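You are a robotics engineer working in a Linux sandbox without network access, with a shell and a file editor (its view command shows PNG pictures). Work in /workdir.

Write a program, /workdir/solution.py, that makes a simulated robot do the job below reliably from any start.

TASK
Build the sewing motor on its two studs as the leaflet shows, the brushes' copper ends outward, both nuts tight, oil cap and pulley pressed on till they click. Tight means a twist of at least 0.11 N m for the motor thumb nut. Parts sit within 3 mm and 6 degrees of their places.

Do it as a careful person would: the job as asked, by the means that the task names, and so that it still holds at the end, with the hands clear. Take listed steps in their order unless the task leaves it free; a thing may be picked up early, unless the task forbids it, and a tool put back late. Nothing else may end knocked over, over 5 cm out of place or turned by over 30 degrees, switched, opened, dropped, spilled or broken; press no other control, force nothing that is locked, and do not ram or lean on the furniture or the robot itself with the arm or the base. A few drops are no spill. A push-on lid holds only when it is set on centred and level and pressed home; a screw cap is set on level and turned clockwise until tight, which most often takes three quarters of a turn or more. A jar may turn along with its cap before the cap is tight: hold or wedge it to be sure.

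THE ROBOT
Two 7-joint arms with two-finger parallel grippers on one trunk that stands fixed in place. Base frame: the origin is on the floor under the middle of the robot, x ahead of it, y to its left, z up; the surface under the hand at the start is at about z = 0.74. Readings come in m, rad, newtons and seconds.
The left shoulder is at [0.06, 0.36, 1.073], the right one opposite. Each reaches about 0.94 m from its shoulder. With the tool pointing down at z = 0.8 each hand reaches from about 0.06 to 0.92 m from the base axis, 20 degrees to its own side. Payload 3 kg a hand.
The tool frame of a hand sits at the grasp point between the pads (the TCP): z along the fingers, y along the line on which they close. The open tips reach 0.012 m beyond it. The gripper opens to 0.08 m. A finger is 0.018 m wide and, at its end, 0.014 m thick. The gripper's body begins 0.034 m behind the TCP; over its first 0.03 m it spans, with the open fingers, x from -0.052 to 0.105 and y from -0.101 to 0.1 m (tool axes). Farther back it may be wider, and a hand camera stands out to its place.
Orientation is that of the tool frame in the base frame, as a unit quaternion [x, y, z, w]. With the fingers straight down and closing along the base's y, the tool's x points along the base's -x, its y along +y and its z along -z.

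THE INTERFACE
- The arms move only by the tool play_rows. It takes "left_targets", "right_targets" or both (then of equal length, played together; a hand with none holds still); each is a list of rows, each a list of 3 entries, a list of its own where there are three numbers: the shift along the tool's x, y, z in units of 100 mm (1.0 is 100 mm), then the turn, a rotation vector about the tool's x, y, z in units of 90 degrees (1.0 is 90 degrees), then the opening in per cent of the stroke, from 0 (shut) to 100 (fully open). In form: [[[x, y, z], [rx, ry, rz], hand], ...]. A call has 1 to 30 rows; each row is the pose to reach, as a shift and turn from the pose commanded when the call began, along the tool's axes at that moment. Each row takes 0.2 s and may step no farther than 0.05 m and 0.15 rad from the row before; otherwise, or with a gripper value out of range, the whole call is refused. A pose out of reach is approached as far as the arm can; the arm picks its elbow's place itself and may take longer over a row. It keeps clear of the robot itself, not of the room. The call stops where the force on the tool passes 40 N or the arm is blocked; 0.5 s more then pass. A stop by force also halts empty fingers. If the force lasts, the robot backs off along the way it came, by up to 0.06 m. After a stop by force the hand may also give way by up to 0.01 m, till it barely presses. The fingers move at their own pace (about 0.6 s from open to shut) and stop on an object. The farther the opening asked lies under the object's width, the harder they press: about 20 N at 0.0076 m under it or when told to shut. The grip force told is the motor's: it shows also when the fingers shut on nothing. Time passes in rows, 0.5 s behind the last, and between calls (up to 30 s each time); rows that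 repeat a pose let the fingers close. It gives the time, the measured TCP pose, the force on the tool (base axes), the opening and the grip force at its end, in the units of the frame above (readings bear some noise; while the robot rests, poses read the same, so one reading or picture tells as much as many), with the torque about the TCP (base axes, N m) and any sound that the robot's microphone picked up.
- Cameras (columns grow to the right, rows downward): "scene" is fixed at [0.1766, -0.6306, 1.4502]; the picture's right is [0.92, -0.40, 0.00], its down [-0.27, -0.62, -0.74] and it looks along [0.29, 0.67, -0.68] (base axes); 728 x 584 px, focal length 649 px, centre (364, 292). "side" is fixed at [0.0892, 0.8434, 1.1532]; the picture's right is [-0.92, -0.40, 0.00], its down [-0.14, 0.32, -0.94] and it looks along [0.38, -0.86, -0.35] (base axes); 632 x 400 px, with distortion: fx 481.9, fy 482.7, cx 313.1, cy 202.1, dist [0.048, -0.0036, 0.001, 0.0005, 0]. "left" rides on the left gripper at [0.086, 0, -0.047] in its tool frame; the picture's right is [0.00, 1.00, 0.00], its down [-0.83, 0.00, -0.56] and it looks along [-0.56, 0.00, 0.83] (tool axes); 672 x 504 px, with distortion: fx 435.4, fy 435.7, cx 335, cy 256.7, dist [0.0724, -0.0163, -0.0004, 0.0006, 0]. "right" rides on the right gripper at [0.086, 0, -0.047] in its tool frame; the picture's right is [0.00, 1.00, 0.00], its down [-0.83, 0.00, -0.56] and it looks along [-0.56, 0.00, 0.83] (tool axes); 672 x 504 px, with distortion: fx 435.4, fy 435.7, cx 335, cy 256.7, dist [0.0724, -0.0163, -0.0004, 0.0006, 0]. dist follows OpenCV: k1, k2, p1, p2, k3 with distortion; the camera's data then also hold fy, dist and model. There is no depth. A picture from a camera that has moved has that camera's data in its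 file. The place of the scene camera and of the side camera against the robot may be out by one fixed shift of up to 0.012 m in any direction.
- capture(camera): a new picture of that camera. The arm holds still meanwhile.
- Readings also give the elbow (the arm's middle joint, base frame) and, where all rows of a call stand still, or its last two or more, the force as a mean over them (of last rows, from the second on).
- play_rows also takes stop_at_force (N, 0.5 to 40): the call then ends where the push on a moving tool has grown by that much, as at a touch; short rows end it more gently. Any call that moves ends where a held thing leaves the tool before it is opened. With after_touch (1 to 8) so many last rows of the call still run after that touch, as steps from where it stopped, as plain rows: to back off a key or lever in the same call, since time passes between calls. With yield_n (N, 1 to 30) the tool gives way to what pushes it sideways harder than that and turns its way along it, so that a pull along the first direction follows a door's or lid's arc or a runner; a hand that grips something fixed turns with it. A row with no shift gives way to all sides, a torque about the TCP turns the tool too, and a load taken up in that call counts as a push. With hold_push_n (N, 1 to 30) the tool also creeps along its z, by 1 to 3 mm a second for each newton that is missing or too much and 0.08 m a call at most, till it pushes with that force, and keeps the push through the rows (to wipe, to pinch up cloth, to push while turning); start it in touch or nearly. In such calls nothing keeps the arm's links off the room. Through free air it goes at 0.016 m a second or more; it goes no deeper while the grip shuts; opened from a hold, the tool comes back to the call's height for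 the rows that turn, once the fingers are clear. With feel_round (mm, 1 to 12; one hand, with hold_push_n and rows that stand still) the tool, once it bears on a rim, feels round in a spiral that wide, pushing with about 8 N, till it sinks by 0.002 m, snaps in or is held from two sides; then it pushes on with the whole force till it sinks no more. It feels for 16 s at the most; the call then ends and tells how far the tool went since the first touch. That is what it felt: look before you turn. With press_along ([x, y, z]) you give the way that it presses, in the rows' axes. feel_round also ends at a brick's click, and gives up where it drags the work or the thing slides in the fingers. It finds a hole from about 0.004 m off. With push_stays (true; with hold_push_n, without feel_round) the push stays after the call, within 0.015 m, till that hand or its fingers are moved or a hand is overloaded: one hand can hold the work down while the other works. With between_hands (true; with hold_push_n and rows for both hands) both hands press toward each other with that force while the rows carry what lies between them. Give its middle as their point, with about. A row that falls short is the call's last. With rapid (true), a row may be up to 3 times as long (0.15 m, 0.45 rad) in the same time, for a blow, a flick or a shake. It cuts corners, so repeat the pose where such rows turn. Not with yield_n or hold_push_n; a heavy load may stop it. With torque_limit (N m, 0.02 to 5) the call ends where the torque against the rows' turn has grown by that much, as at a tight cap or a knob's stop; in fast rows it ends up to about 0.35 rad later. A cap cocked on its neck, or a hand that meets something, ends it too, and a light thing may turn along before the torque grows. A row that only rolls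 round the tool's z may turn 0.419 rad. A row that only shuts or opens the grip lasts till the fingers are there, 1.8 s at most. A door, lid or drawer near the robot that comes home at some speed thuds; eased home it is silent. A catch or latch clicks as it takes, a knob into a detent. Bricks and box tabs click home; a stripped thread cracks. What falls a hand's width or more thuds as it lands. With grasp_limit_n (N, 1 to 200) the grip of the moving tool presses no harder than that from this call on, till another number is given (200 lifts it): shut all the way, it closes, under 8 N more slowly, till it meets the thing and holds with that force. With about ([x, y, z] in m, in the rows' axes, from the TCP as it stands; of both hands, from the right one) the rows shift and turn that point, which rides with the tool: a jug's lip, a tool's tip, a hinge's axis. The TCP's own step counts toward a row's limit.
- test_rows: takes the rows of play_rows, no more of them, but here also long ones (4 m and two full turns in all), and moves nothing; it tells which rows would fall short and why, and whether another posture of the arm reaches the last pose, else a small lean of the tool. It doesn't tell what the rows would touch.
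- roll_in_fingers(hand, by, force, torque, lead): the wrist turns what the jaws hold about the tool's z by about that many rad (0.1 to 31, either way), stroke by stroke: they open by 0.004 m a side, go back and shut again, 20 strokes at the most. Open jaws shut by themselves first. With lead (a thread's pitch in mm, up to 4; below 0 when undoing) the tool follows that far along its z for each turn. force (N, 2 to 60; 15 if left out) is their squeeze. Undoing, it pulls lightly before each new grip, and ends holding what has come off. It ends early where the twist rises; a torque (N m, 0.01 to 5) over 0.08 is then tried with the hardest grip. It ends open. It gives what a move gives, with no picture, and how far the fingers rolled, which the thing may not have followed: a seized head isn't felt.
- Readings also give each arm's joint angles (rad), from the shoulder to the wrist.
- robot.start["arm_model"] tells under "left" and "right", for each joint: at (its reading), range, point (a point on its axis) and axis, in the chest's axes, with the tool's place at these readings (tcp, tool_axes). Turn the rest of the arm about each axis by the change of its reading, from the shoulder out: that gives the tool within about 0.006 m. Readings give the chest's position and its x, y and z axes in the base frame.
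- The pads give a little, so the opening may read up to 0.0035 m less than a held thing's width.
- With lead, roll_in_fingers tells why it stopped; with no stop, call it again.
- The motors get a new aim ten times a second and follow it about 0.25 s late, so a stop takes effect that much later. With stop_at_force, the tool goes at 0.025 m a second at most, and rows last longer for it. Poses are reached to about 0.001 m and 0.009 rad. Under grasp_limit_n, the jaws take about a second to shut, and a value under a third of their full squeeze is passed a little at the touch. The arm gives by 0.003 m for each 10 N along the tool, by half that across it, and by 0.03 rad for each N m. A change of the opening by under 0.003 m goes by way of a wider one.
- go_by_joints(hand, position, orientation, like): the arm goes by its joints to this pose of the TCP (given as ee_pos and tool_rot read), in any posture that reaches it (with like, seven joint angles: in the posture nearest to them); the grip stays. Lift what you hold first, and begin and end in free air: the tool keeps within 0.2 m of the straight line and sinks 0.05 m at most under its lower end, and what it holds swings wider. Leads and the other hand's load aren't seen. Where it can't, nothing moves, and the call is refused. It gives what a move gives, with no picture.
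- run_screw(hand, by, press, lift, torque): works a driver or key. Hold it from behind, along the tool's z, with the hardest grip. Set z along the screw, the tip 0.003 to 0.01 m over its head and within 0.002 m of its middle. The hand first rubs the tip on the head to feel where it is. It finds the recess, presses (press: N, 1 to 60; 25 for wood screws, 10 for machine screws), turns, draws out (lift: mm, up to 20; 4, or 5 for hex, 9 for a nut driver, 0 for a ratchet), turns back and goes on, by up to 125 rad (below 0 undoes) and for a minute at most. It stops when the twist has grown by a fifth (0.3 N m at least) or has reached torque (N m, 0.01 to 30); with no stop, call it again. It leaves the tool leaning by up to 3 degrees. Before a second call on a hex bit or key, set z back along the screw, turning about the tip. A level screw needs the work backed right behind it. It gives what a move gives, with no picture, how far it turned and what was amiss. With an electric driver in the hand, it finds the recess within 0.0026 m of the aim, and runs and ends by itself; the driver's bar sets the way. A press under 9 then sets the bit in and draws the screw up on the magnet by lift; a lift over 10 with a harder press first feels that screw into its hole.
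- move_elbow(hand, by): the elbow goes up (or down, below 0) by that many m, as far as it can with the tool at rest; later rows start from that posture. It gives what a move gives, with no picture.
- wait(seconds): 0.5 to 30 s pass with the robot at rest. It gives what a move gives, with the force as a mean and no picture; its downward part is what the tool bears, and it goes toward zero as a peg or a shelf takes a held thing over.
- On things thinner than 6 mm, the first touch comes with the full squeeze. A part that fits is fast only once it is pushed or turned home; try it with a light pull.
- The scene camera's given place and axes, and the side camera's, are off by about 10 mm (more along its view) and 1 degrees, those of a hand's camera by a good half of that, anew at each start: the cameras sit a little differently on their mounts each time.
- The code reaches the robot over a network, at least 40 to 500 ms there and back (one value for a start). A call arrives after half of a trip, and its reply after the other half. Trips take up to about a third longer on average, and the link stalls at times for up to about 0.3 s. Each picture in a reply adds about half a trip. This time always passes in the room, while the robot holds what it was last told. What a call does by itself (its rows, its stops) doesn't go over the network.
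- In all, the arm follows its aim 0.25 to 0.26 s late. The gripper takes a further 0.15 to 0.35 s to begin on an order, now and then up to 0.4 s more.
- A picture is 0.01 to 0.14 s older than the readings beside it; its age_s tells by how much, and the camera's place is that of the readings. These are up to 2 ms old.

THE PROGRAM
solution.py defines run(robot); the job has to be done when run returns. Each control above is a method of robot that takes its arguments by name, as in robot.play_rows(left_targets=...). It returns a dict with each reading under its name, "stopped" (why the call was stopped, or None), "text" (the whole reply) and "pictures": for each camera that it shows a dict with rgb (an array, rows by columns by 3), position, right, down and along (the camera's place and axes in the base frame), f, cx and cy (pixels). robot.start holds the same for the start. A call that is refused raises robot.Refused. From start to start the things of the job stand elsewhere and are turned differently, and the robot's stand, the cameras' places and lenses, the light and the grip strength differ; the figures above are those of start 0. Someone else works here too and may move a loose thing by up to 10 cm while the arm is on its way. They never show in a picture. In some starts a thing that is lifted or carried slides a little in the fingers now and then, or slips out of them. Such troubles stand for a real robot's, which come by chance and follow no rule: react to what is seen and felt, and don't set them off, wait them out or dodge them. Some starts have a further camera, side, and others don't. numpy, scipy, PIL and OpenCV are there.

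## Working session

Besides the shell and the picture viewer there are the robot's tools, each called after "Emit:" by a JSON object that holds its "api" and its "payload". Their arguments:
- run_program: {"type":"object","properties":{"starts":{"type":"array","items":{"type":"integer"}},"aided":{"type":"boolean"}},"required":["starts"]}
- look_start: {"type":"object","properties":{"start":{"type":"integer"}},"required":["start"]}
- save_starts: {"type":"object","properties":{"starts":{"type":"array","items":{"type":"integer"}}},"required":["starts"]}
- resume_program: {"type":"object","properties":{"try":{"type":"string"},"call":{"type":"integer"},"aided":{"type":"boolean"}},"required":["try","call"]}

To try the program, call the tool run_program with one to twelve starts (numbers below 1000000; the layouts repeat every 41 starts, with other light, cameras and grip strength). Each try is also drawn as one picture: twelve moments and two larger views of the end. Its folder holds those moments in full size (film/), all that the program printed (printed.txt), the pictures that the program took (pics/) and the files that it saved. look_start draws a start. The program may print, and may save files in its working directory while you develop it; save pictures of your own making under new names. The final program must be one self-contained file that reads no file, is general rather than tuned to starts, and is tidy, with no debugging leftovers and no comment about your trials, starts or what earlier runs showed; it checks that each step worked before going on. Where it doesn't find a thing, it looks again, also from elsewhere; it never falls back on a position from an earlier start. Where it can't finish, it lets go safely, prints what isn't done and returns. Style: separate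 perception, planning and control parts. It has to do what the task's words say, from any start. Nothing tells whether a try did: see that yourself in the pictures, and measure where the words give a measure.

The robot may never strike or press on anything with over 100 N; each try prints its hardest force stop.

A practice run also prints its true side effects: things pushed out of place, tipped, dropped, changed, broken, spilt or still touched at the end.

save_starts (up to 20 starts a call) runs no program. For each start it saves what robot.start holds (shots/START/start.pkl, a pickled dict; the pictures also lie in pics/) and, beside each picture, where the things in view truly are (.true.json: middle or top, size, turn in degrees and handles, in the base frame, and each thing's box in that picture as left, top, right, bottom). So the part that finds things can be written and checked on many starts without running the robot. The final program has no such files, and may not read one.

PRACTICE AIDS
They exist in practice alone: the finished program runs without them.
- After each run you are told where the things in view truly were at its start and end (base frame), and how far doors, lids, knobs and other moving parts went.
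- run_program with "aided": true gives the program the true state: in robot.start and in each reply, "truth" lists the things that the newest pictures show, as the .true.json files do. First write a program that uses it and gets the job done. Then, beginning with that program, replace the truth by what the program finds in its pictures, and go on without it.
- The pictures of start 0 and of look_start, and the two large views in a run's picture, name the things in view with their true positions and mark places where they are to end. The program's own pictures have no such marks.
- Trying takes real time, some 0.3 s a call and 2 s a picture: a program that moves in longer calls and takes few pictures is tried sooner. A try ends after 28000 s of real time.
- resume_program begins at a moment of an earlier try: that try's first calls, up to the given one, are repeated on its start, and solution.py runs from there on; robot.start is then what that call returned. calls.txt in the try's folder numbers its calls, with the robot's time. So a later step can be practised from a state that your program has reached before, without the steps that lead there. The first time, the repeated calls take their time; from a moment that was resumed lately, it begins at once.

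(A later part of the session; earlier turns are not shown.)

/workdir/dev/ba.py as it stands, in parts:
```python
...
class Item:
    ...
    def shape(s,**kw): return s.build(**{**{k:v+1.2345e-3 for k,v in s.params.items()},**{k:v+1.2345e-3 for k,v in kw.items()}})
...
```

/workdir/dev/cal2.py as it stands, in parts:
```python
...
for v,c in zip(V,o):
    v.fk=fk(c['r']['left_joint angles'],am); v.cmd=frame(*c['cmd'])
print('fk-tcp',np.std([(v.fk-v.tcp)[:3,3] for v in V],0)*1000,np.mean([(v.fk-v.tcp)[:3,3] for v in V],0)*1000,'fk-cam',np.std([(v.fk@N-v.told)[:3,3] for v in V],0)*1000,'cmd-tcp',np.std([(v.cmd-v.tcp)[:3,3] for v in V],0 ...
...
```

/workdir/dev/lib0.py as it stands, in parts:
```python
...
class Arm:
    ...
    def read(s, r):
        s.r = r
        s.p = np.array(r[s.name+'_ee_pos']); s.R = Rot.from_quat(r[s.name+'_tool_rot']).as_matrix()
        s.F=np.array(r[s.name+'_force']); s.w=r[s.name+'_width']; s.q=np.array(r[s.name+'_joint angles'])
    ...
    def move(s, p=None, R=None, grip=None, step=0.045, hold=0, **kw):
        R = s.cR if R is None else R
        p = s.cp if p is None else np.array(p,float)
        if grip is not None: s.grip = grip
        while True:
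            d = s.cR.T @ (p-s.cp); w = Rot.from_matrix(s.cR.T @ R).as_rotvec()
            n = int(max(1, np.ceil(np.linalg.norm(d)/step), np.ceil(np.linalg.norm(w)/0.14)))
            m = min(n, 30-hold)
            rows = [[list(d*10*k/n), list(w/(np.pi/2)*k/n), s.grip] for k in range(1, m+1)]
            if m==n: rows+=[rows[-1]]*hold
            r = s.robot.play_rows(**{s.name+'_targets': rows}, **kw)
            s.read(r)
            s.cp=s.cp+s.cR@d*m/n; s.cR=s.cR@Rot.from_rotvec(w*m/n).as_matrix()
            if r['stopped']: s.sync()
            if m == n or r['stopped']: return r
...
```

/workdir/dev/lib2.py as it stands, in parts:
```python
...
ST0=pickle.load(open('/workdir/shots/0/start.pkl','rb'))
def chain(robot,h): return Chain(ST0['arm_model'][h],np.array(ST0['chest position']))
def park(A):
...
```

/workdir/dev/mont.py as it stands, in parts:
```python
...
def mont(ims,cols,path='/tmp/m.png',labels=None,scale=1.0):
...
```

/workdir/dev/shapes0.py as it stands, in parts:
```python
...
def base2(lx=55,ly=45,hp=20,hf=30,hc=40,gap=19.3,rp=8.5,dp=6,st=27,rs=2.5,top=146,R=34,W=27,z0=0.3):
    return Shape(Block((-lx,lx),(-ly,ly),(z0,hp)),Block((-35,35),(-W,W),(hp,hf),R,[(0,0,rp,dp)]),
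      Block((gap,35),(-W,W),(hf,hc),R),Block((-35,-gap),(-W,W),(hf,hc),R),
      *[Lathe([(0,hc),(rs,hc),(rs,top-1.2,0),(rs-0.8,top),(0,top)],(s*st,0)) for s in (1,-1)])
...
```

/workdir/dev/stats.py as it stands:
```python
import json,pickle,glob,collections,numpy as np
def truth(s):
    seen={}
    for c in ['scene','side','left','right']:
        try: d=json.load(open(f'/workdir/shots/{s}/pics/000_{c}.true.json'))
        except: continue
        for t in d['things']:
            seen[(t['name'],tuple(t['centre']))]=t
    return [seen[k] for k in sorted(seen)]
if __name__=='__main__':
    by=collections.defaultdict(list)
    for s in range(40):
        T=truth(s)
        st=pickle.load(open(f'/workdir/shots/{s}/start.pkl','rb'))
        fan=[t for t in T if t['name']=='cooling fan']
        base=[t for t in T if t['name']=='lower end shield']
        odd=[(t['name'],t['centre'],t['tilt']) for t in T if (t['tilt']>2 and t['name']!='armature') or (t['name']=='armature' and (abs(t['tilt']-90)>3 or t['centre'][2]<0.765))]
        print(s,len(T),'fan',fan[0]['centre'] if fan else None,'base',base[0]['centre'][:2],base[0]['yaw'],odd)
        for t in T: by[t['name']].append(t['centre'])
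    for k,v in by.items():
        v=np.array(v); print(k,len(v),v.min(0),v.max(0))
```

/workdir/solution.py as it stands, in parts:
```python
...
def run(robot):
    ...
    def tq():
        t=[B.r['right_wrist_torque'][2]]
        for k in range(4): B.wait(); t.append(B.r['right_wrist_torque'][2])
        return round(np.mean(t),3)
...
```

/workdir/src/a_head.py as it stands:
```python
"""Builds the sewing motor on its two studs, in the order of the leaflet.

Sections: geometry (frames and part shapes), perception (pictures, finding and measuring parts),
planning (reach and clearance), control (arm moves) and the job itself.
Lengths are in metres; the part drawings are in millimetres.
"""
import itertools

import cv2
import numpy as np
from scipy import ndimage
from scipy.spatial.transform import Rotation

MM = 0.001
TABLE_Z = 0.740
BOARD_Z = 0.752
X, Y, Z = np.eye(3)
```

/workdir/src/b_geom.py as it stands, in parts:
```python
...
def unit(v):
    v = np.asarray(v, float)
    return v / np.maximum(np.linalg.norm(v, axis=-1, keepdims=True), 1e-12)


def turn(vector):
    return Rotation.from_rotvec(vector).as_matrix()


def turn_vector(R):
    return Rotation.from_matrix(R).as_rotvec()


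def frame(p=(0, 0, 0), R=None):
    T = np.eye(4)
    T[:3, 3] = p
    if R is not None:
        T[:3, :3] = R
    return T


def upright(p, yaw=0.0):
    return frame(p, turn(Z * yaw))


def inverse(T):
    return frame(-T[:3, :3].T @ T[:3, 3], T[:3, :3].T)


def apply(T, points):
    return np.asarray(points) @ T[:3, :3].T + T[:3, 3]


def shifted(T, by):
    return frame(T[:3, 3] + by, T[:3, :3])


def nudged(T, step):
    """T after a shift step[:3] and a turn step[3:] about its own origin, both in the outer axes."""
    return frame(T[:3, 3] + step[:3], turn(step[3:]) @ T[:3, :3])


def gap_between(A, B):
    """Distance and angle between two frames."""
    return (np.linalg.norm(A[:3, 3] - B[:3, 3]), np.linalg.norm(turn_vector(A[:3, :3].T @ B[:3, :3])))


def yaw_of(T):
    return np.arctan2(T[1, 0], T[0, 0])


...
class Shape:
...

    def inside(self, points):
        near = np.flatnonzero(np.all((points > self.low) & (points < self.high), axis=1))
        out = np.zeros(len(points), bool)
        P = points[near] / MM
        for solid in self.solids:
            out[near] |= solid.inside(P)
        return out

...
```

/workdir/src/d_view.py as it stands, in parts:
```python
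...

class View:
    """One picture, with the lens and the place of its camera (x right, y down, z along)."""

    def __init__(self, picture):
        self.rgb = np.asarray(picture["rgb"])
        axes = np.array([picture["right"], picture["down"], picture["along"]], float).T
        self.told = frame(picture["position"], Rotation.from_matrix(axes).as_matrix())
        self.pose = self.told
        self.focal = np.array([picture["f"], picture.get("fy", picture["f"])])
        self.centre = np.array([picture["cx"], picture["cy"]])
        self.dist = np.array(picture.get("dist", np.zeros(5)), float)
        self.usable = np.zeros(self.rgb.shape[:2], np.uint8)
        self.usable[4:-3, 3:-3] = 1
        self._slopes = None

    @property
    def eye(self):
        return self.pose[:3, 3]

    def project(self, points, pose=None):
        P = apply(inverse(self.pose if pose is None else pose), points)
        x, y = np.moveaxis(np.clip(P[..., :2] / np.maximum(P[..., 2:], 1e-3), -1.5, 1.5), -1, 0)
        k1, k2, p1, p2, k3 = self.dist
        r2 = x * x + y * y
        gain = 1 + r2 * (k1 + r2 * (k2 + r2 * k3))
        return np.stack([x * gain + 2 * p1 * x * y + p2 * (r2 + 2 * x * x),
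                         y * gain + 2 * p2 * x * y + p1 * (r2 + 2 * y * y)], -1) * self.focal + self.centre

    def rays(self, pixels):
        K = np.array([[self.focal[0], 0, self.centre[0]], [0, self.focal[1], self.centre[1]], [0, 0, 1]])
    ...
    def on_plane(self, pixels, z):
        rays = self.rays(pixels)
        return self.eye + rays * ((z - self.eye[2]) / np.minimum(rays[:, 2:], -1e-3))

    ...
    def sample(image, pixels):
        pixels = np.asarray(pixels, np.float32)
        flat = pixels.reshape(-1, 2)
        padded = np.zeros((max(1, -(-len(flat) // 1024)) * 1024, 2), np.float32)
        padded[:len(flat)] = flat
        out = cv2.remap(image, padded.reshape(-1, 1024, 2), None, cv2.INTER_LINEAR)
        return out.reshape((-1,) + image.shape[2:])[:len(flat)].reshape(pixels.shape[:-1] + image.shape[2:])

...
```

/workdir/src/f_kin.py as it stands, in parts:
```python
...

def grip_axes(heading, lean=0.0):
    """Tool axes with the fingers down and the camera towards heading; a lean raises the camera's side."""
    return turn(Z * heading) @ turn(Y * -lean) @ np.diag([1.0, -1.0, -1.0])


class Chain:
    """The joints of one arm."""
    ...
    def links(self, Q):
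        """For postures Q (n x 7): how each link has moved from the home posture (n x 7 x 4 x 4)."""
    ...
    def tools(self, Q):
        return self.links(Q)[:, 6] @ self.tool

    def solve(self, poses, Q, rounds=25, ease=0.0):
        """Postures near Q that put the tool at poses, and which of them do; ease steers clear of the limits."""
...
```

```bash
cd /workdir; for r in runs/01[0-7]*; do echo $r $(stat -c %y $r/solution.py | cut -c12-19) $(stat -c %y $r/film.png | cut -c12-19); done; ls -l --time-style=full-iso runs/014_start0/pics/*.png | awk '{print $7,$9}' | cut -c1-8,19- | sed 's/runs.014_start0.pics.//' | tr '\n' ' '; echo; ls -l --time-style=full-iso runs/017_start0/pics/*.png | awk '{print $7,$9}' | cut -c1-8,19- | sed 's/runs.017_start0.pics.//' | tr '\n' ' '; grep capture runs/014_start0/calls.txt | tr '\n' ' '; python dev/stats.py | cut -c1-260 | sed 's/bearing //g; s/carbon //g; s/ end//g' | awk '{$2="";print}' | grep -v '\[\]$' | cut -d']' -f3- | head -42
```

```text
runs/010_start0 19:13:06 00:00:00
runs/011_start0 19:23:57 00:00:00
runs/012_start0 19:36:11 00:00:00
runs/013_start0 19:50:34 00:00:00
runs/014_start0 20:09:20 00:00:00
runs/015_start0 20:31:34 00:00:00
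runs/016_start0 20:59:31 00:00:00
runs/017_start0 21:15:43 00:00:00
00:00:00 000_left.png 00:00:00 000_right.png 00:00:00 000_scene.png 00:00:00 000_side.png 00:00:00 021_left.png 00:00:00 041_left.png 00:00:00 061_left.png 00:00:00 081_left.png 00:00:00 101_left.png 00:00:00 127_left.png 00:00:00 159_left.png 00:00:00 193_right.png 00:00:00 239_left.png 00:00:00 258_left.png 00:00:00 277_right.png 00:00:00 307_right.png 00:00:00 325_right.png 00:00:00 338_left.png 00:00:00 356_left.png 00:00:00 375_right.png 00:00:00 404_right.png 00:00:00 422_right.png 00:00:00 433_right.png 00:00:00 439_right.png 00:00:00 444_right.png 00:00:00 451_right.png 00:00:00 467_right.png 00:00:00 496_right.png 00:00:00 514_right.png 00:00:00 531_right.png 00:00:00 543_right.png 
00:00:00 548_right.png 00:00:00 550_right.png 00:00:00 552_right.png 00:00:00 554_right.png 00:00:00 556_right.png 00:00:00 559_right.png 00:00:00 561_right.png 00:00:00 563_right.png 00:00:00 565_right.png 00:00:00 568_right.png 00:00:00 574_right.png 00:00:00 580_right.png 00:00:00 586_right.png 00:00:00 596_right.png 00:00:00 602_right.png 00:00:00 608_right.png 00:00:00 614_right.png 00:00:00 620_right.png 00:00:00 627_right.png 00:00:00 633_right.png 00:00:00 639_right.png 00:00:00 645_right.png 00:00:00 654_right.png 00:00:00 660_right.png 00:00:00 667_right.png 00:00:00 673_right.png 00:00:00 679_right.png 00:00:00 685_right.png 00:00:00 691_right.png 00:00:00 697_right.png 00:00:00 703_right.png 00:00:00 725_right.png 00:00:00 737_right.png 00:00:00 742_right.png 00:00:00 749_right.png 17 24.6 s capture 33 50.3 s capture 49 73.5 s capture 65 99.8 s capture 81 123.7 s capture 103 158.5 s capture 131 202.9 s capture 161 252.2 s capture 202 325.6 s capture 219 354.5 s capture 237 382.3 s capture 265 425.1 s capture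 282 452.8 s capture 294 474.9 s capture 311 504.5 s capture 329 531.5 s capture 357 574.6 s capture 374 602.0 s capture 384 618.1 s capture 390 629.8 s capture 395 638.2 s capture 401 648.1 s capture 417 672.0 s capture 445 713.6 s capture 462 741.0 s capture 478 764.9 s capture 490 781.7 s capture  60.0 [('upper shield', [0.309, -0.237, 0.761], 20)]
 -86.0 [('bush', [0.242, -0.029, 0.747], 180), ('upper shield', [0.595, -0.342, 0.76], 17)]
 -16.0 [('oil cap', [0.254, -0.34, 0.751], 22)]
 -36.0 [('bush', [0.338, 0.501, 0.748], 90), ('upper shield', [0.595, -0.232, 0.76], 13)]
 29.0 [('brush plate', [0.259, 0.426, 0.757], 16), ('field stack', [0.255, 0.162, 0.773], 16)]
 -14.0 [('oil cap', [0.314, -0.212, 0.754], 34)]
 3.0 [('upper shield', [0.444, -0.398, 0.76], 13)]
 -156.0 [('brush plate', [0.261, 0.158, 0.758], 17)]
 176.0 [('upper shield', [0.312, -0.006, 0.763], 18)]
 -90.0 [('field stack', [0.259, -0.053, 0.774], 19)]
 70.0 [('brush', [0.249, 0.161, 0.743], 90)]
 -173.0 [('bush', [0.251, -0.193, 0.748], 90), ('oil cap', [0.265, -0.138, 0.755], 40)]
 174.0 [('brush plate', [0.365, 0.098, 0.759], 19)]
 -154.0 [('oil cap', [0.431, -0.366, 0.754], 35), ('upper shield', [0.36, -0.072, 0.762], 21)]
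 89.0 [('oil cap', [0.36, -0.126, 0.752], 27)]
 -102.0 [('oil cap', [0.265, -0.035, 0.755], 39)]
 -156.0 [('oil cap', [0.527, -0.321, 0.752], 26)]
 54.0 [('field stack', [0.304, 0.3, 0.772], 16)]
 77.0 [('upper shield', [0.575, -0.36, 0.76], 13)]
 45.0 [('oil cap', [0.336, -0.319, 0.753], 30)]
 93.0 [('brush plate', [0.312, -0.005, 0.757], 20)]
```

```bash
cd /workdir
python - <<'EOF'
import re
s=open('/workdir/src/b_geom.py').read()
s=s.replace('''    def inside(self, points):
        near =''','''    @functools.cached_property
    def skin(self):
        """Points spread over the surface, some 3 mm apart."""
        axes = [np.arange(low + 0.3 * MM, high, 3 * MM) for low, high in zip(self.low, self.high)]
        grid = np.stack(np.meshgrid(*axes, indexing="ij"), -1)
        solid = self.inside(grid.reshape(-1, 3)).reshape(grid.shape[:3])
        return np.vstack([self.points[::2], grid[solid & ~ndimage.binary_erosion(solid)]])

    def inside(self, points):
        near =''')
open('/workdir/src/b_geom.py','w').write(s)
s=open('/workdir/src/a_head.py').read()
s=s.replace('import itertools','import functools\nimport itertools').replace('MM = 0.001','MM = 0.001\nDEG = np.pi / 180')
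open('/workdir/src/a_head.py','w').write(s)
EOF
cat > src/g_room.py <<'EOF'


# ======================================================================================
# Planning: clearance
# ======================================================================================

def hand_boxes(opening):
    """The hand as boxes in its tool frame (n x 2 x 3); the first three are a finger, and y counts both ways."""
    h = opening / 2 / MM
    return MM * np.array([[(-9.5, h, -5), (9.5, h + 14.5, 12.2)],
                          [(-10.5, h, -14), (10.5, h + 20.5, -5)],
                          [(-12, h, -34), (12, h + 26, -14)],
                          [(-23, 0, -90), (23, 104, -32)],
                          [(-55, 0, -85), (-23, 19, -42)],
                          [(78, 0, -95), (108, 17, -50)],
                          [(60, 0, -95), (114, 17, -60)],
                          [(23, 0, -105), (60, 9, -74)],
                          [(-39, 0, -110), (39, 39, -86)],
                          [(-52, 0, -200), (52, 52, -104)]])


def box_corners(boxes):
    picks = np.array(list(itertools.product((0, 1), repeat=3)))
    corners = np.where(picks, boxes[:, None, 1], boxes[:, None, 0]).reshape(-1, 3)
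    return np.vstack([corners, corners * [1, -1, 1]])


def box_gap(boxes, points):
    """For sets of points (... x n x 3) in the tool frame: how far the nearest stays outside the boxes."""
    x, y, z = points[..., 0], np.abs(points[..., 1]), points[..., 2]
    gap = np.full(points.shape[:-2], np.inf)
    for low, high in boxes:
        out = np.maximum(np.maximum(low[0] - x, x - high[0]), np.maximum(low[2] - z, z - high[2]))
        out = np.maximum(out, np.maximum(low[1] - y if low[1] > 0 else -np.inf, y - high[1]))
        gap = np.minimum(gap, out.min(-1, initial=np.inf))
    return gap


class Room:
    """The board, the space kept free of the leaflet and the bins round it, and the parts known so far."""

    def __init__(self):
        self.board = None
        self.parts = []

    def board_gap(self, points):
        """How far points lie outside the board's outline (below 0: within)."""
        return (np.abs(np.asarray(points)[..., :2] - self.board) - BOARD_HALF).max(-1)

    def floor(self, points, spread=0.0):
        return np.where(self.board_gap(points) < spread, BOARD_Z, TABLE_Z)

    def headroom(self, points):
        """How far points stay from the table, the board, the leaflet behind it and the bins beside it."""
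        z = points[..., 2]
        if self.board is None:
            return z - LEAFLET_TOP
        x, y = points[..., 0] - self.board[0], np.abs(points[..., 1] - self.board[1])
        leaflet = np.maximum((BOARD_HALF[0] + LEAFLET_GAP - x) * np.cos(LEAFLET_LEAN) + (z - TABLE_Z) * np.sin(LEAFLET_LEAN),
                             np.maximum(z - LEAFLET_TOP, y - LEAFLET_SPAN))
        bins = np.maximum(np.maximum(BIN_FRONT - x, BOARD_HALF[1] - y), z - BIN_TOP)
        return np.minimum(np.minimum(leaflet, bins), z - self.floor(points, 1.5 * MM))

    def points(self, near, reach, ignore=()):
        """The surface points of the parts that come within reach of any of the places near."""
        clouds = [apply(p.pose, p.shape.skin) for p in self.parts if p not in ignore
                  and np.linalg.norm(near - p.middle, axis=-1).min() < reach + p.shape.radius]
        return np.vstack(clouds + [np.zeros((0, 3))]).astype(np.float32)

    def hand_gap(self, poses, opening, load=None, ignore=()):
        """For tool poses (n x 4 x 4): the room round the hand and its load (points in the tool frame)."""
        boxes = hand_boxes(opening)
        if load is not None:
            boxes = np.vstack([boxes, [[load.min(0) * [1, 0, 1], np.maximum(load.max(0), -load.min(0) * Y - 1 + Y)]]])
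        R, p = poses[:, :3, :3], poses[:, None, :3, 3]
        gap = self.headroom(box_corners(boxes) @ R.transpose(0, 2, 1) + p).min(1)
        points = self.points(poses[:, :3, 3] - 0.07 * poses[:, :3, 2], 0.2, ignore)
        lowest = (box_corners(boxes) @ R.transpose(0, 2, 1) + p)[..., 2].min(1)
        for k in np.flatnonzero(gap > -0.002):
            near = points[points[:, 2] > lowest[k] - 0.03]
            gap[k] = min(gap[k], 0.03, box_gap(boxes, (near - p[k].astype(np.float32)) @ R[k].astype(np.float32)))
        return gap

    def arm_gap(self, chain, Q, ignore=()):
        """For postures Q: the room round the forearm and the wrist."""
        centres, radii = chain.balls(Q)
        rim = centres[:, :, None] + radii[:, None, None] * unit([-Z, X - Z, X, Y - Z, -Y - Z])
        gap = self.headroom(rim).min((1, 2))
        tall = self.points(centres.reshape(-1, 3), radii.max() + 0.03, ignore)[::3]
        if len(tall):
            for k in range(len(Q)):
                gap[k] = min(gap[k], (np.linalg.norm(tall[:, None] - centres[k], axis=-1) - radii).min())
        return gap
EOF
python - <<'EOF'
s=open('/workdir/src/f_kin.py').read()
s+='''
    def balls(self, Q):
        """Balls that cover the forearm and the wrist: their centres (n x m x 3) and radii."""
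        L = self.links(Q)
        elbow, wrist, seventh = ((L[:, k, :3, :3] @ self.pivots[k]) + L[:, k, :3, 3] for k in (3, 5, 6))
        across = L[:, 5, :3, :3] @ self.axes[5]
        centres = [elbow, (2 * elbow + wrist) / 3, (elbow + 2 * wrist) / 3, wrist + 0.06 * across, wrist - 0.06 * across,
                   wrist, seventh + 0.1 * (L[:, 6, :3, :3] @ self.axes[6])]
        return np.stack(centres, 1), np.array([0.09, 0.085, 0.1, 0.07, 0.07, 0.07, 0.07])

    def postures(self, poses, now):
        """For each pose, a posture with room in all joints and near the present one, and its cost (inf: none)."""
        seeds = [self.seeds(T) for T in poses]
        owner = np.repeat(np.arange(len(poses)), [len(s) for s in seeds])
        Q, ok = self.solve(poses[owner], np.vstack(seeds), rounds=18, ease=0.6)
        slack = self.slack(Q)
        cost = 6 * np.maximum(0.4 - slack, 0) + 0.3 * np.abs(Q[:, 2]) + 0.4 * np.abs(Q[:, 4]) + 0.12 * np.abs(Q - now).sum(1)
        cost[~ok | (slack < LEAST_SLACK)] = np.inf
        best = [np.flatnonzero(owner == k)[cost[owner == k].argmin()] for k in range(len(poses))]
        return Q[best], cost[best]

    def follows(self, poses, Q):
        """Postures near Q for poses close by, and which of them have room in all joints."""
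        found, ok = self.solve(poses, np.broadcast_to(Q, (len(poses), 7)), rounds=12, ease=0.3)
        return found, ok & (self.slack(found) > LEAST_SLACK)
'''
s=s.replace('def grip_axes','LEAST_SLACK = 0.06\n\n\ndef grip_axes')
open('/workdir/src/f_kin.py','w').write(s)
EOF
cat > src/h_route.py <<'EOF'


# ======================================================================================
# Planning: routes and looks
# ======================================================================================

class Trouble(Exception):
    """A step went wrong in a way that a new attempt may cure."""


def line_between(A, B, count):
    """Poses evenly spread from A (left out) to B."""
    step = np.r_[B[:3, 3] - A[:3, 3], turn_vector(B[:3, :3] @ A[:3, :3].T)]
    return np.array([nudged(A, step * k / count) for k in range(1, count + 1)])


def swing_is_clear(room, arm, start, end):
    """Whether the arm can go by its joints from one posture to another."""
    Q = start + np.linspace(0, 1, 8 + int(12 * np.abs(end - start).max()))[:, None] * (end - start)
    poses = arm.chain.tools(Q)
    path = poses[:, :3, 3]
    chord = unit(path[-1] - path[0])
    along = np.clip((path - path[0]) @ chord, 0, np.linalg.norm(path[-1] - path[0]))
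    if np.linalg.norm(path - path[0] - along[:, None] * chord, axis=1).max() > 0.17 or path[:, 2].min() < min(path[0, 2], path[-1, 2]) - 0.04:
        return False
    wanted = np.clip(0.004 + 0.04 * np.minimum(np.abs(Q - start).max(1), np.abs(Q - end).max(1)), 0, 0.02)
    return bool(np.all(room.hand_gap(poses, arm.span, arm.load_points) > wanted) and np.all(room.arm_gap(arm.chain, Q) > 0))


def plan_route(room, arm, goal, posture):
    """Legs to the goal: (pose, None) goes straight, (pose, posture) goes by the joints."""
    def raised(pose, start, level):
        if level <= pose[2, 3] + 0.01:
            return pose, start
        line = line_between(pose, shifted(pose, Z * (level - pose[2, 3])), 4)
        Q, ok = arm.chain.follows(line, start)
        gap = room.hand_gap(line, arm.span, arm.load_points)
        return (line[-1], Q[-1]) if ok.all() and gap.min() > 0.002 else None

    levels = (0, 0.86, 0.93, 0.99, 1.06, 1.13)
    ups = {level: raised(arm.aim, arm.joints, level) for level in levels}
    downs = {level: raised(goal, posture, level) for level in levels}
    pairs = [(ups[a], downs[b]) for a, b in sorted(itertools.product(levels, repeat=2), key=lambda ab: (max(ab), sum(ab)))
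             if ups[a] and downs[b] and (a == 0 or ups[a][0] is not arm.aim) and (b == 0 or downs[b][0] is not goal)]

    def legs(up, down, via=()):
        return [(up[0], None)] * (up[0] is not arm.aim) + list(via) + [down] + [(goal, None)] * (down[0] is not goal)

    for up, down in pairs:
        if swing_is_clear(room, arm, up[1], down[1]):
            return legs(up, down)
    for up, down in pairs[::-1][:6]:
        for lift in (0, 0.12, 0.25):
            middle = (up[1] + down[1]) / 2 - lift * np.eye(7)[1]
            if swing_is_clear(room, arm, up[1], middle) and swing_is_clear(room, arm, middle, down[1]):
                return legs(up, down, [(arm.chain.tools(middle[None])[0], middle)])
    raise Trouble("no clear way for the %s arm" % arm.side)


def pose_that_sees(point, distance, heading, slant):
    """The tool pose whose camera sees point from distance, looking slant away from straight down."""
    R = grip_axes(heading, CAMERA_PITCH - slant)
    return frame(point - R @ (CAMERA_MOUNT[:3, 3] + distance * CAMERA_MOUNT[:3, 2]), R)


def first_clear(room, arm, poses, costs, margin=0.015):
    """The cheapest of the poses that the arm reaches with room to spare: (cost, pose, posture) or None."""
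    poses = np.array(poses)
    Q, cost = arm.chain.postures(poses, arm.joints)
    cost = cost + costs
    for k in np.argsort(cost)[:np.isfinite(cost).sum()]:
        if room.hand_gap(poses[k:k + 1], arm.span, arm.load_points)[0] > margin and room.arm_gap(arm.chain, Q[k:k + 1])[0] > 0.005:
            return cost[k], poses[k], Q[k]
    return None


def plan_look(room, arm, point, distance, headings, slant=0.0):
    """A look at point, as near to the wish as the arm allows: (cost, pose, posture) or None."""
    for turns, slants, backs in (((0,), (0,), (0,)), ((0, -25, 25), (0, -15, 15), (0, 0.04)),
                                 ((0, -50, 50, -90, 90, 135, -135, 180), (0, -20, 20, 35), (0, 0.05, 0.12))):
        options = list(itertools.product(headings, turns, slants, backs))
        poses = [pose_that_sees(point, distance + back, heading + t * DEG, slant + s * DEG) for heading, t, s, back in options]
        found = first_clear(room, arm, poses, [abs(t) / 25 + abs(s) / 12 + back / 0.04 for _, t, s, back in options])
        if found:
            return found
    return None
EOF
cat > src/k_arm.py <<'EOF'


# ======================================================================================
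# Control: one arm
# ======================================================================================

class Arm:
    """Moves one arm, and keeps its last readings, the pose it was told (aim) and what it holds."""

    def __init__(self, robot, side):
        self.robot, self.side = robot, side
        self.chain = Chain(robot.start["arm_model"][side], np.array(robot.start["chest position"]))
        self.camera = Camera(side)
        self.read(robot.start)
        self.aim = self.pose
        self.opening = min(self.width, FULL_OPENING)
        self.load = None
        self.parked = False

    def read(self, reply):
        self.pose = frame(reply[self.side + "_ee_pos"], Rotation.from_quat(reply[self.side + "_tool_rot"]).as_matrix())
        self.joints = np.array(reply[self.side + "_joint angles"])
        self.force = np.array(reply.get(self.side + "_mean force", reply[self.side + "_force"]))
        self.torque = np.array(reply[self.side + "_wrist_torque"])
        self.width = reply[self.side + "_width"]
        self.stopped = reply.get("stopped")
        self.heard = " ".join(line for line in reply.get("text", "").splitlines() if line.startswith("heard"))

    @property
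    def span(self):
        """The opening to reckon with for clearance."""
        return self.width if self.load else self.opening

    @property
    def load_points(self):
        return apply(self.load.in_hand, self.load.shape.points) if self.load else None

    def play(self, rows, **options):
        """Plays rows of (pose, opening); True if they all ran."""
        base = inverse(self.aim)
        targets = [[list((base @ pose)[:3, 3] / 0.1), list(turn_vector((base @ pose)[:3, :3]) / (np.pi / 2)),
                    float(np.clip(100 * opening / FULL_OPENING, 0, 100))] for pose, opening in rows]
        start = self.aim
        self.read(self.robot.play_rows(**{self.side + "_targets": targets}, **options))
        self.aim, self.opening = rows[-1]
        self.parked = False
        distance, angle = gap_between(self.aim, self.pose)
        pressing = np.linalg.norm(self.force) > 4
        if self.stopped or (not pressing and (distance > 0.004 or angle > 0.03)):
            unturned = gap_between(start, self.aim)[1] < 1e-6 and angle < 0.03
            self.aim = frame(self.pose[:3, 3], (start if unturned else self.pose)[:3, :3])
            return False
        return True

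    def move(self, target, pace=0.045, rest=0, opening=None, **options):
        """Goes straight to target in rows of pace metres, then rests for some rows; True if it got there."""
        opening = self.opening if opening is None else opening
        distance, angle = gap_between(self.aim, target)
        line = line_between(self.aim, target, int(max(1, np.ceil(distance / pace), np.ceil(angle / 0.14))))
        rows = [(pose, opening) for pose in line] + [(target, opening)] * rest
        return all(self.play(rows[k:k + 30], **options) for k in range(0, len(rows), 30))

    def go(self, target, **options):
        if not self.move(target, **options):
            raise Trouble("the %s arm didn't get there (%s)" % (self.side, self.stopped or "out of reach"))

    def grip(self, opening):
        self.play([(self.aim, opening)])

    def wait(self, seconds=0.5):
        self.read(self.robot.wait(seconds=seconds))

    def travel(self, room, goal, posture):
        """Goes to goal by a route that keeps clear of the room."""
        for pose, joints in plan_route(room, self, goal, posture):
            if joints is None:
                self.go(pose)
                continue
            try:
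                self.read(self.robot.go_by_joints(hand=self.side, position=list(pose[:3, 3]), like=list(joints),
                                                  orientation=list(Rotation.from_matrix(pose[:3, :3]).as_quat())))
            except self.robot.Refused as refusal:
                raise Trouble("the %s arm refused a move: %s" % (self.side, refusal))
            self.parked = False
            self.aim = self.pose if self.stopped else pose
            if self.stopped:
                raise Trouble("the %s arm was stopped on its way (%s)" % (self.side, self.stopped))

    def park(self, room):
        """Swings out to its own side, where the other arm doesn't come."""
        if not self.parked:
            place = self.chain.pivots[0] * [1, 1, 0] + [0.3, 0.3 * self.chain.side, 1.13]
            found = first_clear(room, self, [frame(place, grip_axes(h * DEG)) for h in range(0, 360, 45)], 0)
            self.travel(room, *found[1:])
            self.parked = True

    def look(self):
        """A picture, once the arm has come to rest."""
        self.wait()
        picture = self.robot.capture(camera=self.side)["pictures"][self.side]
        return View(picture, self.camera, self.pose[:3, 3], self.width)
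EOF
python - <<'EOF'
s=open('/workdir/src/d_view.py').read()
old=s[s.index('class View:'):s.index('        self.focal =')]
new='''CAMERA_PITCH = np.arctan2(0.5618, 0.8273)
CAMERA_MOUNT = frame([0.086, 0, -0.047], turn(Y * -CAMERA_PITCH) @ turn(Z * np.pi / 2))


class Camera:
    """A hand camera: where it sits in the tool frame."""

    def __init__(self, side):
        self.side = side
        self.mount = CAMERA_MOUNT


class View:
    """One picture from a hand camera, with its lens and the tool pose it was taken from."""

    def __init__(self, picture, camera, tcp, opening):
        self.rgb = np.asarray(picture["rgb"])
        self.camera, self.opening = camera, opening
        axes = Rotation.from_matrix(np.array([picture["right"], picture["down"], picture["along"]], float).T)
        self.read_tool = frame(tcp, axes.as_matrix() @ CAMERA_MOUNT[:3, :3].T)
        self.tool = self.read_tool
'''
s=s.replace(old,new).replace('''    @property
    def eye(self):''','''    @property
    def pose(self):
        """The camera's frame: x right, y down, z along."""
        return self.tool @ self.camera.mount

    @property
    def eye(self):''')
open('/workdir/src/d_view.py','w').write(s)
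EOF
cp src/d_view.py /tmp/dv.py; cat > src/c_kit.py <<'EOF'


# ======================================================================================
# The kit
# ======================================================================================
FULL_OPENING = 0.08
BOARD_HALF = np.array([0.15, 0.40])
LEAFLET_GAP, LEAFLET_LEAN, LEAFLET_TOP, LEAFLET_SPAN = 0.02, 22 * DEG, 1.02, 0.40
BIN_FRONT, BIN_TOP = 0.05, 0.83
class Part:
    def __init__(self,shape,pose): self.shape,self.pose=shape,pose
    @property
    def middle(self): return apply(self.pose,self.shape.middle)
EOF
cat > dev/all.py <<'EOF'
import glob,pickle,time,sys,json,os
for f in sorted(glob.glob('/workdir/src/*.py')): exec(compile(open(f).read(),f,'exec'))
np.set_printoptions(precision=4,suppress=True,linewidth=200)
EOF
python - <<'EOF'
exec(open('/workdir/dev/all.py').read())
print(CAMERA_MOUNT)
st=pickle.load(open('shots/0/start.pkl','rb')); print([k for k in st]); print(st['pictures']['left'].keys())
EOF
```

```text
[[ 0.     -0.8273 -0.5618  0.086 ]
 [ 1.      0.      0.      0.    ]
 [ 0.     -0.5618  0.8273 -0.047 ]
 [ 0.      0.      0.      1.    ]]
['stopped', 'text', 'clock', 'left_ee_pos', 'left_tool_rot', 'left_force', 'left_wrist_torque', 'left_width', 'left_grasp_force', 'left_joint angles', 'left_elbow', 'right_ee_pos', 'right_tool_rot', 'right_force', 'right_wrist_torque', 'right_width', 'right_grasp_force', 'right_joint angles', 'right_elbow', 'chest position', 'chest axes', 'pictures', 'arm_model']
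dict_keys(['position', 'right', 'down', 'along', 'f', 'cx', 'cy', 'fy', 'dist', 'model', 'age_s', 'rgb'])
```

```bash
cd /workdir; cat > dev/t1.py <<'EOF'
exec(open('/workdir/dev/all.py').read())
sys.path.insert(0,'/workdir/dev'); from mont import mont; from stats import truth
m0=pickle.load(open('dev/m0.pkl','rb'))
def V(c,cal=False):
    cam=Camera(c['hand']); 
    if cal: cam.mount=CAMERA_MOUNT@m0[c['hand']]
    return View(c,cam,c['tcp'][0],c.get('width',0.08))
o=pickle.load(open('runs/015_start0/looks.pkl','rb'))
v=V(dict(o['nut2']),True); print(v.on_plane([[262,22],[268,28],[276,400],[283,400],[600,11],[600,17]],0.752))
o=pickle.load(open('runs/012_start0/looks.pkl','rb'))
v=V(o['plate_held'],True); ims=[v.rgb]
o=pickle.load(open('runs/013_start0/looks.pkl','rb'))
v=V(o['field_held'],True); print(v.on_plane([[512,68],[505,76]],0.752))
v=V(o['arm_held'],True); print(v.on_plane([[590,228],[72,224]],0.752))
zs=[]
for s in range(40):
    st=pickle.load(open(f'shots/{s}/start.pkl','rb')); zs+=[st['left_ee_pos'],st['right_ee_pos']]
zs=np.array(zs); print(zs.min(0),zs.max(0))
ims=[]
for s in (2,4):
    o=pickle.load(open(f'runs/009_start{s}/looks.pkl','rb')); print([t['centre'] for t in truth(s) if 'fan' in t['name']])
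    gx,gy=np.meshgrid(np.arange(1.0,0.1,-0.0015),np.arange(0.65,-0.65,-0.0015),indexing='ij')
    P=np.dstack([gx,gy,0*gx+0.752]); im=0
    for k,c in enumerate((o[0],o[3])):
        v=V(c); px=v.project(P); im=im+v.sample(v.rgb,px)*((gy>0)==(k==0))[...,None]
    im=im.astype(np.uint8); im[(np.abs(gx*10-np.round(gx*10))<0.007)|(np.abs(gy*10-np.round(gy*10))<0.007)]//=2; ims.append(im)
mont(ims,2,scale=0.9)
EOF
python dev/t1.py
```

```text
[[ 0.3225 -0.358   0.752 ]
 [ 0.3246 -0.3557  0.752 ]
 [ 0.4973 -0.3599  0.752 ]
 [ 0.4973 -0.3563  0.752 ]
 [ 0.3215 -0.2223  0.752 ]
 [ 0.3236 -0.2219  0.752 ]]
[[0.3213 0.4387 0.752 ]
 [0.3245 0.4353 0.752 ]]
[[0.3227 0.4361 0.752 ]
 [0.6265 0.436  0.752 ]]
[ 0.374  -0.4575  0.9994] [0.6573 0.3703 1.1085]
[[0.41, -0.135, 0.762]]
[[0.41, -0.035, 0.762]]
```

View /tmp/m.png

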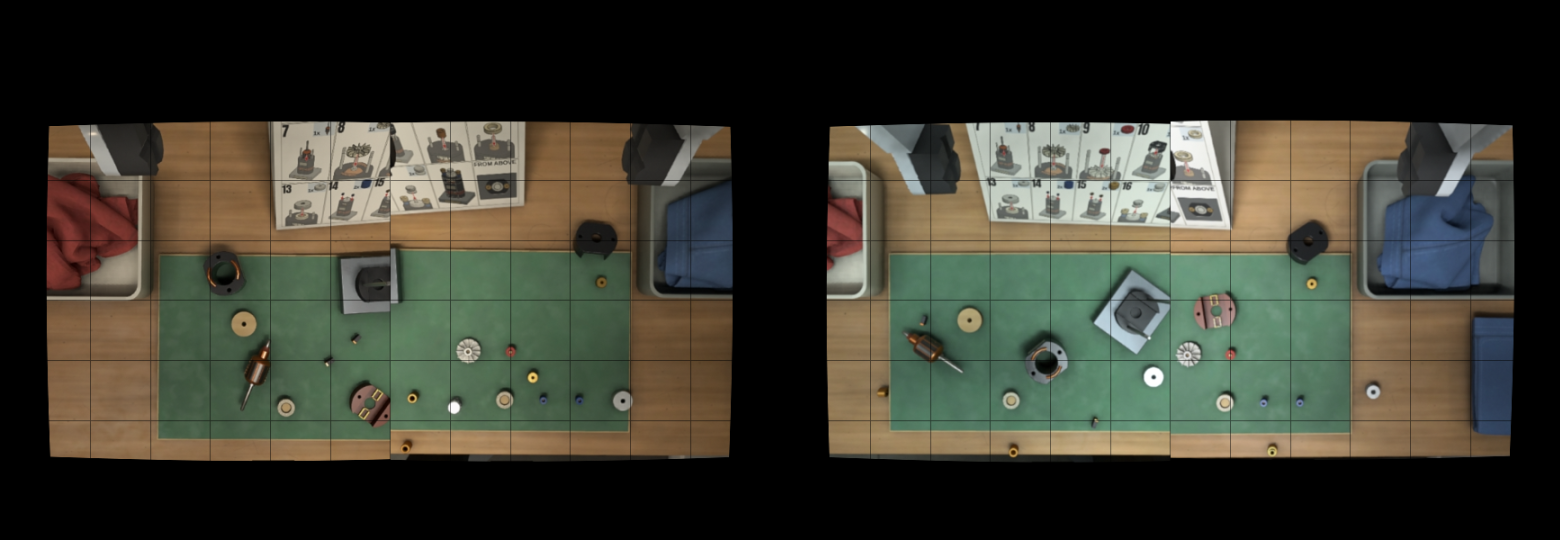

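```bash
cd /workdir; python - <<'EOF'
s=open('/workdir/src/g_room.py').read()
a=s.index('class Room:'); b=s.index('    def points(self')
s=s[:a]+'''class Room:
    """The board, the leaflet behind it, the space left to the bins beside it, and the parts known so far."""

    def __init__(self):
        self.board = None
        self.leaflet = None
        self.parts = []

    def board_gap(self, points):
        """How far points lie outside the board's outline (below 0: within)."""
        return (np.abs(apply(inverse(self.board), points)[..., :2]) - BOARD_HALF).max(-1)

    def floor(self, points, spread=0.0):
        return np.where(self.board_gap(points) < spread, BOARD_Z, TABLE_Z)

    def headroom(self, points):
        """How far points stay from the fixed things; what isn't measured yet is given all the room it may need."""
        z = points[..., 2]
        if self.board is None:
            return z - LEAFLET_TOP
        x, y, _ = np.moveaxis(apply(inverse(self.board), points), -1, 0)
        beyond = np.abs(y) - BOARD_HALF[1]
        bins = np.minimum(np.maximum(np.maximum(BIN_FRONT - x, 0.003 - beyond), z - BIN_TOP),
                          np.maximum(0.14 - beyond, z - BIN_TOP + 0.02))
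        foot, half = (self.board @ frame(X * (BOARD_HALF[0] + 0.025)), BOARD_HALF[1]) if self.leaflet is None else (self.leaflet, LEAFLET_HALF)
        x, y, _ = np.moveaxis(apply(inverse(foot), points), -1, 0)
        leaflet = np.maximum((z - TABLE_Z) * np.sin(LEAFLET_LEAN) - x * np.cos(LEAFLET_LEAN), np.abs(y) - half) - 0.008
        return np.minimum(np.minimum(np.maximum(leaflet, z - LEAFLET_TOP), bins), z - self.floor(points, 1.5 * MM))

'''+s[b:]
open('/workdir/src/g_room.py','w').write(s)
s=open('/workdir/src/c_kit.py').read()
s=s.replace("BOARD_HALF = np.array([0.15, 0.40])","BOARD_HALF = np.array([0.153, 0.399])").replace("LEAFLET_GAP, LEAFLET_LEAN, LEAFLET_TOP, LEAFLET_SPAN = 0.02, 22 * DEG, 1.02, 0.40","LEAFLET_HALF, LEAFLET_LEAN, LEAFLET_TOP = 0.2125, 22 * DEG, 1.02")
open('/workdir/src/c_kit.py','w').write(s)
EOF
cat > solution.py <<'EOF'
exec(open('/workdir/dev/all.py').read()); exec(open('/workdir/dev/shapes0.py').read())
def run(robot):
    t0=time.time(); room=Room(); arms={s:Arm(robot,s) for s in ('left','right')}; out=[]; things={}
    def snap(a,tag):
        a.wait(); r=robot.capture(camera=a.side); c=dict(r['pictures'][a.side]); c['rgb']=cv2.imencode('.png',c['rgb'])[1]
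        c.update(tcp=a.pose,aim=a.aim,hand=a.side,width=a.width,tag=tag,truth=r['truth']); out.append(c)
        for t in r['truth']:
            for k in [k for k,u in things.items() if k[0]==t['name'] and np.linalg.norm(np.array(u['centre'])-t['centre'])<0.004]: del things[k]
            things[(t['name'],tuple(t['centre']))]=t
    def see(a,tag,*args):
        f=plan_look(room,a,*args)
        if f is None: print('no look',tag); return
        try: a.travel(room,*f[1:]); snap(a,tag)
        except Trouble as e: print(tag,e)
    for a in arms.values(): a.move(shifted(a.aim,Z*(1.14-a.aim[2,3])))
    for a in arms.values(): see(a,'high',np.array([0.52,0.2*a.chain.side,BOARD_Z]),0.54,[np.pi],8*DEG)
    get=lambda n:[t for k,t in things.items() if k[0]==n]
    room.board=frame(np.array(get('cooling fan')[0]['centre'])*[1,1,0]+[0.015,0.125,BOARD_Z])
    b=get('lower end shield')[0]; base=Part(base2(hp=22,hf=32,hc=42,st=26.5),upright([*b['centre'][:2],b['foot_top_z'][0]],b['yaw']*DEG)); room.parts=[base]
    rng=np.random.default_rng(int(b['yaw'])+400)
    for a,o in ((arms['left'],arms['right']),(arms['right'],arms['left'])):
        o.park(room); s=a.chain.side
        for x,y in ((-0.09,0.33),(0.10,0.33),(0.10,0.11),(-0.09,0.11)): see(a,'mid',apply(room.board,[x,s*y,0]),0.33,[0,np.pi])
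        for k in range(4): see(a,'base',apply(base.pose,[0,0,0.04]),0.22,[yaw_of(base.pose)+(25+90*k)*DEG],CAMERA_PITCH)
        todo=[t for k,t in things.items() if not any(n in k[0] for n in ('lower','board','leaflet')) and max(t['size'])<0.13 and (t['centre'][1]-room.board[1,3])*s>0]
        done=[u['centre'] for c in out for u in [c.get('of')] if u]
        for t in sorted(todo,key=lambda t:s*t['centre'][1]):
            pegged=any(n in t['name'] for n in ('wick','fan','washer','sleeve'))
            if pegged and rng.random()<0.8: continue
            h=rng.uniform(0,6.28); odd=t['tilt']>3
            for k in range(2 if odd else 1):
                n=len(out); see(a,'near',np.array(t['centre']),0.16+0.6*max(0,t['size'][0]-0.03),[h+2.2*k],CAMERA_PITCH if k==0 else 10*DEG)
                if len(out)>n: out[-1]['of']=t
    pickle.dump(out,open('data.pkl','wb'))
    print(len(out),round(time.time()-t0),'s real; cpu',round(time.process_time()))
EOF
cat > dev/mock0.py <<'EOF'
import pickle,numpy as np,sys,time
exec(open('/workdir/dev/all.py').read())
sys.path.insert(0,'/workdir/dev'); from stats import truth
class Mock:
    class Refused(Exception): pass
    def __init__(s,k):
        s.start=pickle.load(open(f'/workdir/shots/{k}/start.pkl','rb')); s.st=dict(s.start); s.k=k; s.n=0
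        s.C={h:Chain(s.start['arm_model'][h],np.array(s.start['chest position'])) for h in ('left','right')}
    def T(s,h): return frame(s.st[h+'_ee_pos'],Rotation.from_quat(s.st[h+'_tool_rot']).as_matrix())
    def set(s,h,T,q):
        Q,ok=s.C[h].solve(T[None],np.array([q]),ease=0.2)
        if not ok[0]: T=s.C[h].tools(Q)[0]; print('short')
        s.st[h+'_ee_pos']=T[:3,3]; s.st[h+'_tool_rot']=Rotation.from_matrix(T[:3,:3]).as_quat(); s.st[h+'_joint angles']=Q[0]
    def play_rows(s,**kw):
        h='left' if 'left_targets' in kw else 'right'; r=kw[h+'_targets'][-1]; s.n+=1
        s.set(h,s.T(h)@frame(np.array(r[0])*0.1,turn(np.array(r[1])*np.pi/2)),s.st[h+'_joint angles']); return s.st
    def go_by_joints(s,hand,position,orientation,like): s.n+=1; s.set(hand,frame(position,Rotation.from_quat(orientation).as_matrix()),like); return s.st
    def wait(s,seconds): return s.st
    def capture(s,camera): return dict(pictures=s.start['pictures'],truth=truth(s.k))
if __name__=='__main__':
    import os; g={}; exec(open('/workdir/solution.py').read(),g); os.chdir('/tmp')
    for k in map(int,sys.argv[1:]):
        m=Mock(k); g['run'](m); print(k,m.n)
EOF
timeout 550 python dev/mock0.py 0 2 4 7 9 13 21 30 2>&1 | tail -40
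```

```text
30 9 s real; cpu 10
0 49
32 13 s real; cpu 22
2 55
31 12 s real; cpu 34
4 50
28 10 s real; cpu 43
7 45
29 11 s real; cpu 54
9 43
30 10 s real; cpu 64
13 47
31 12 s real; cpu 76
21 46
31 12 s real; cpu 87
30 52
```

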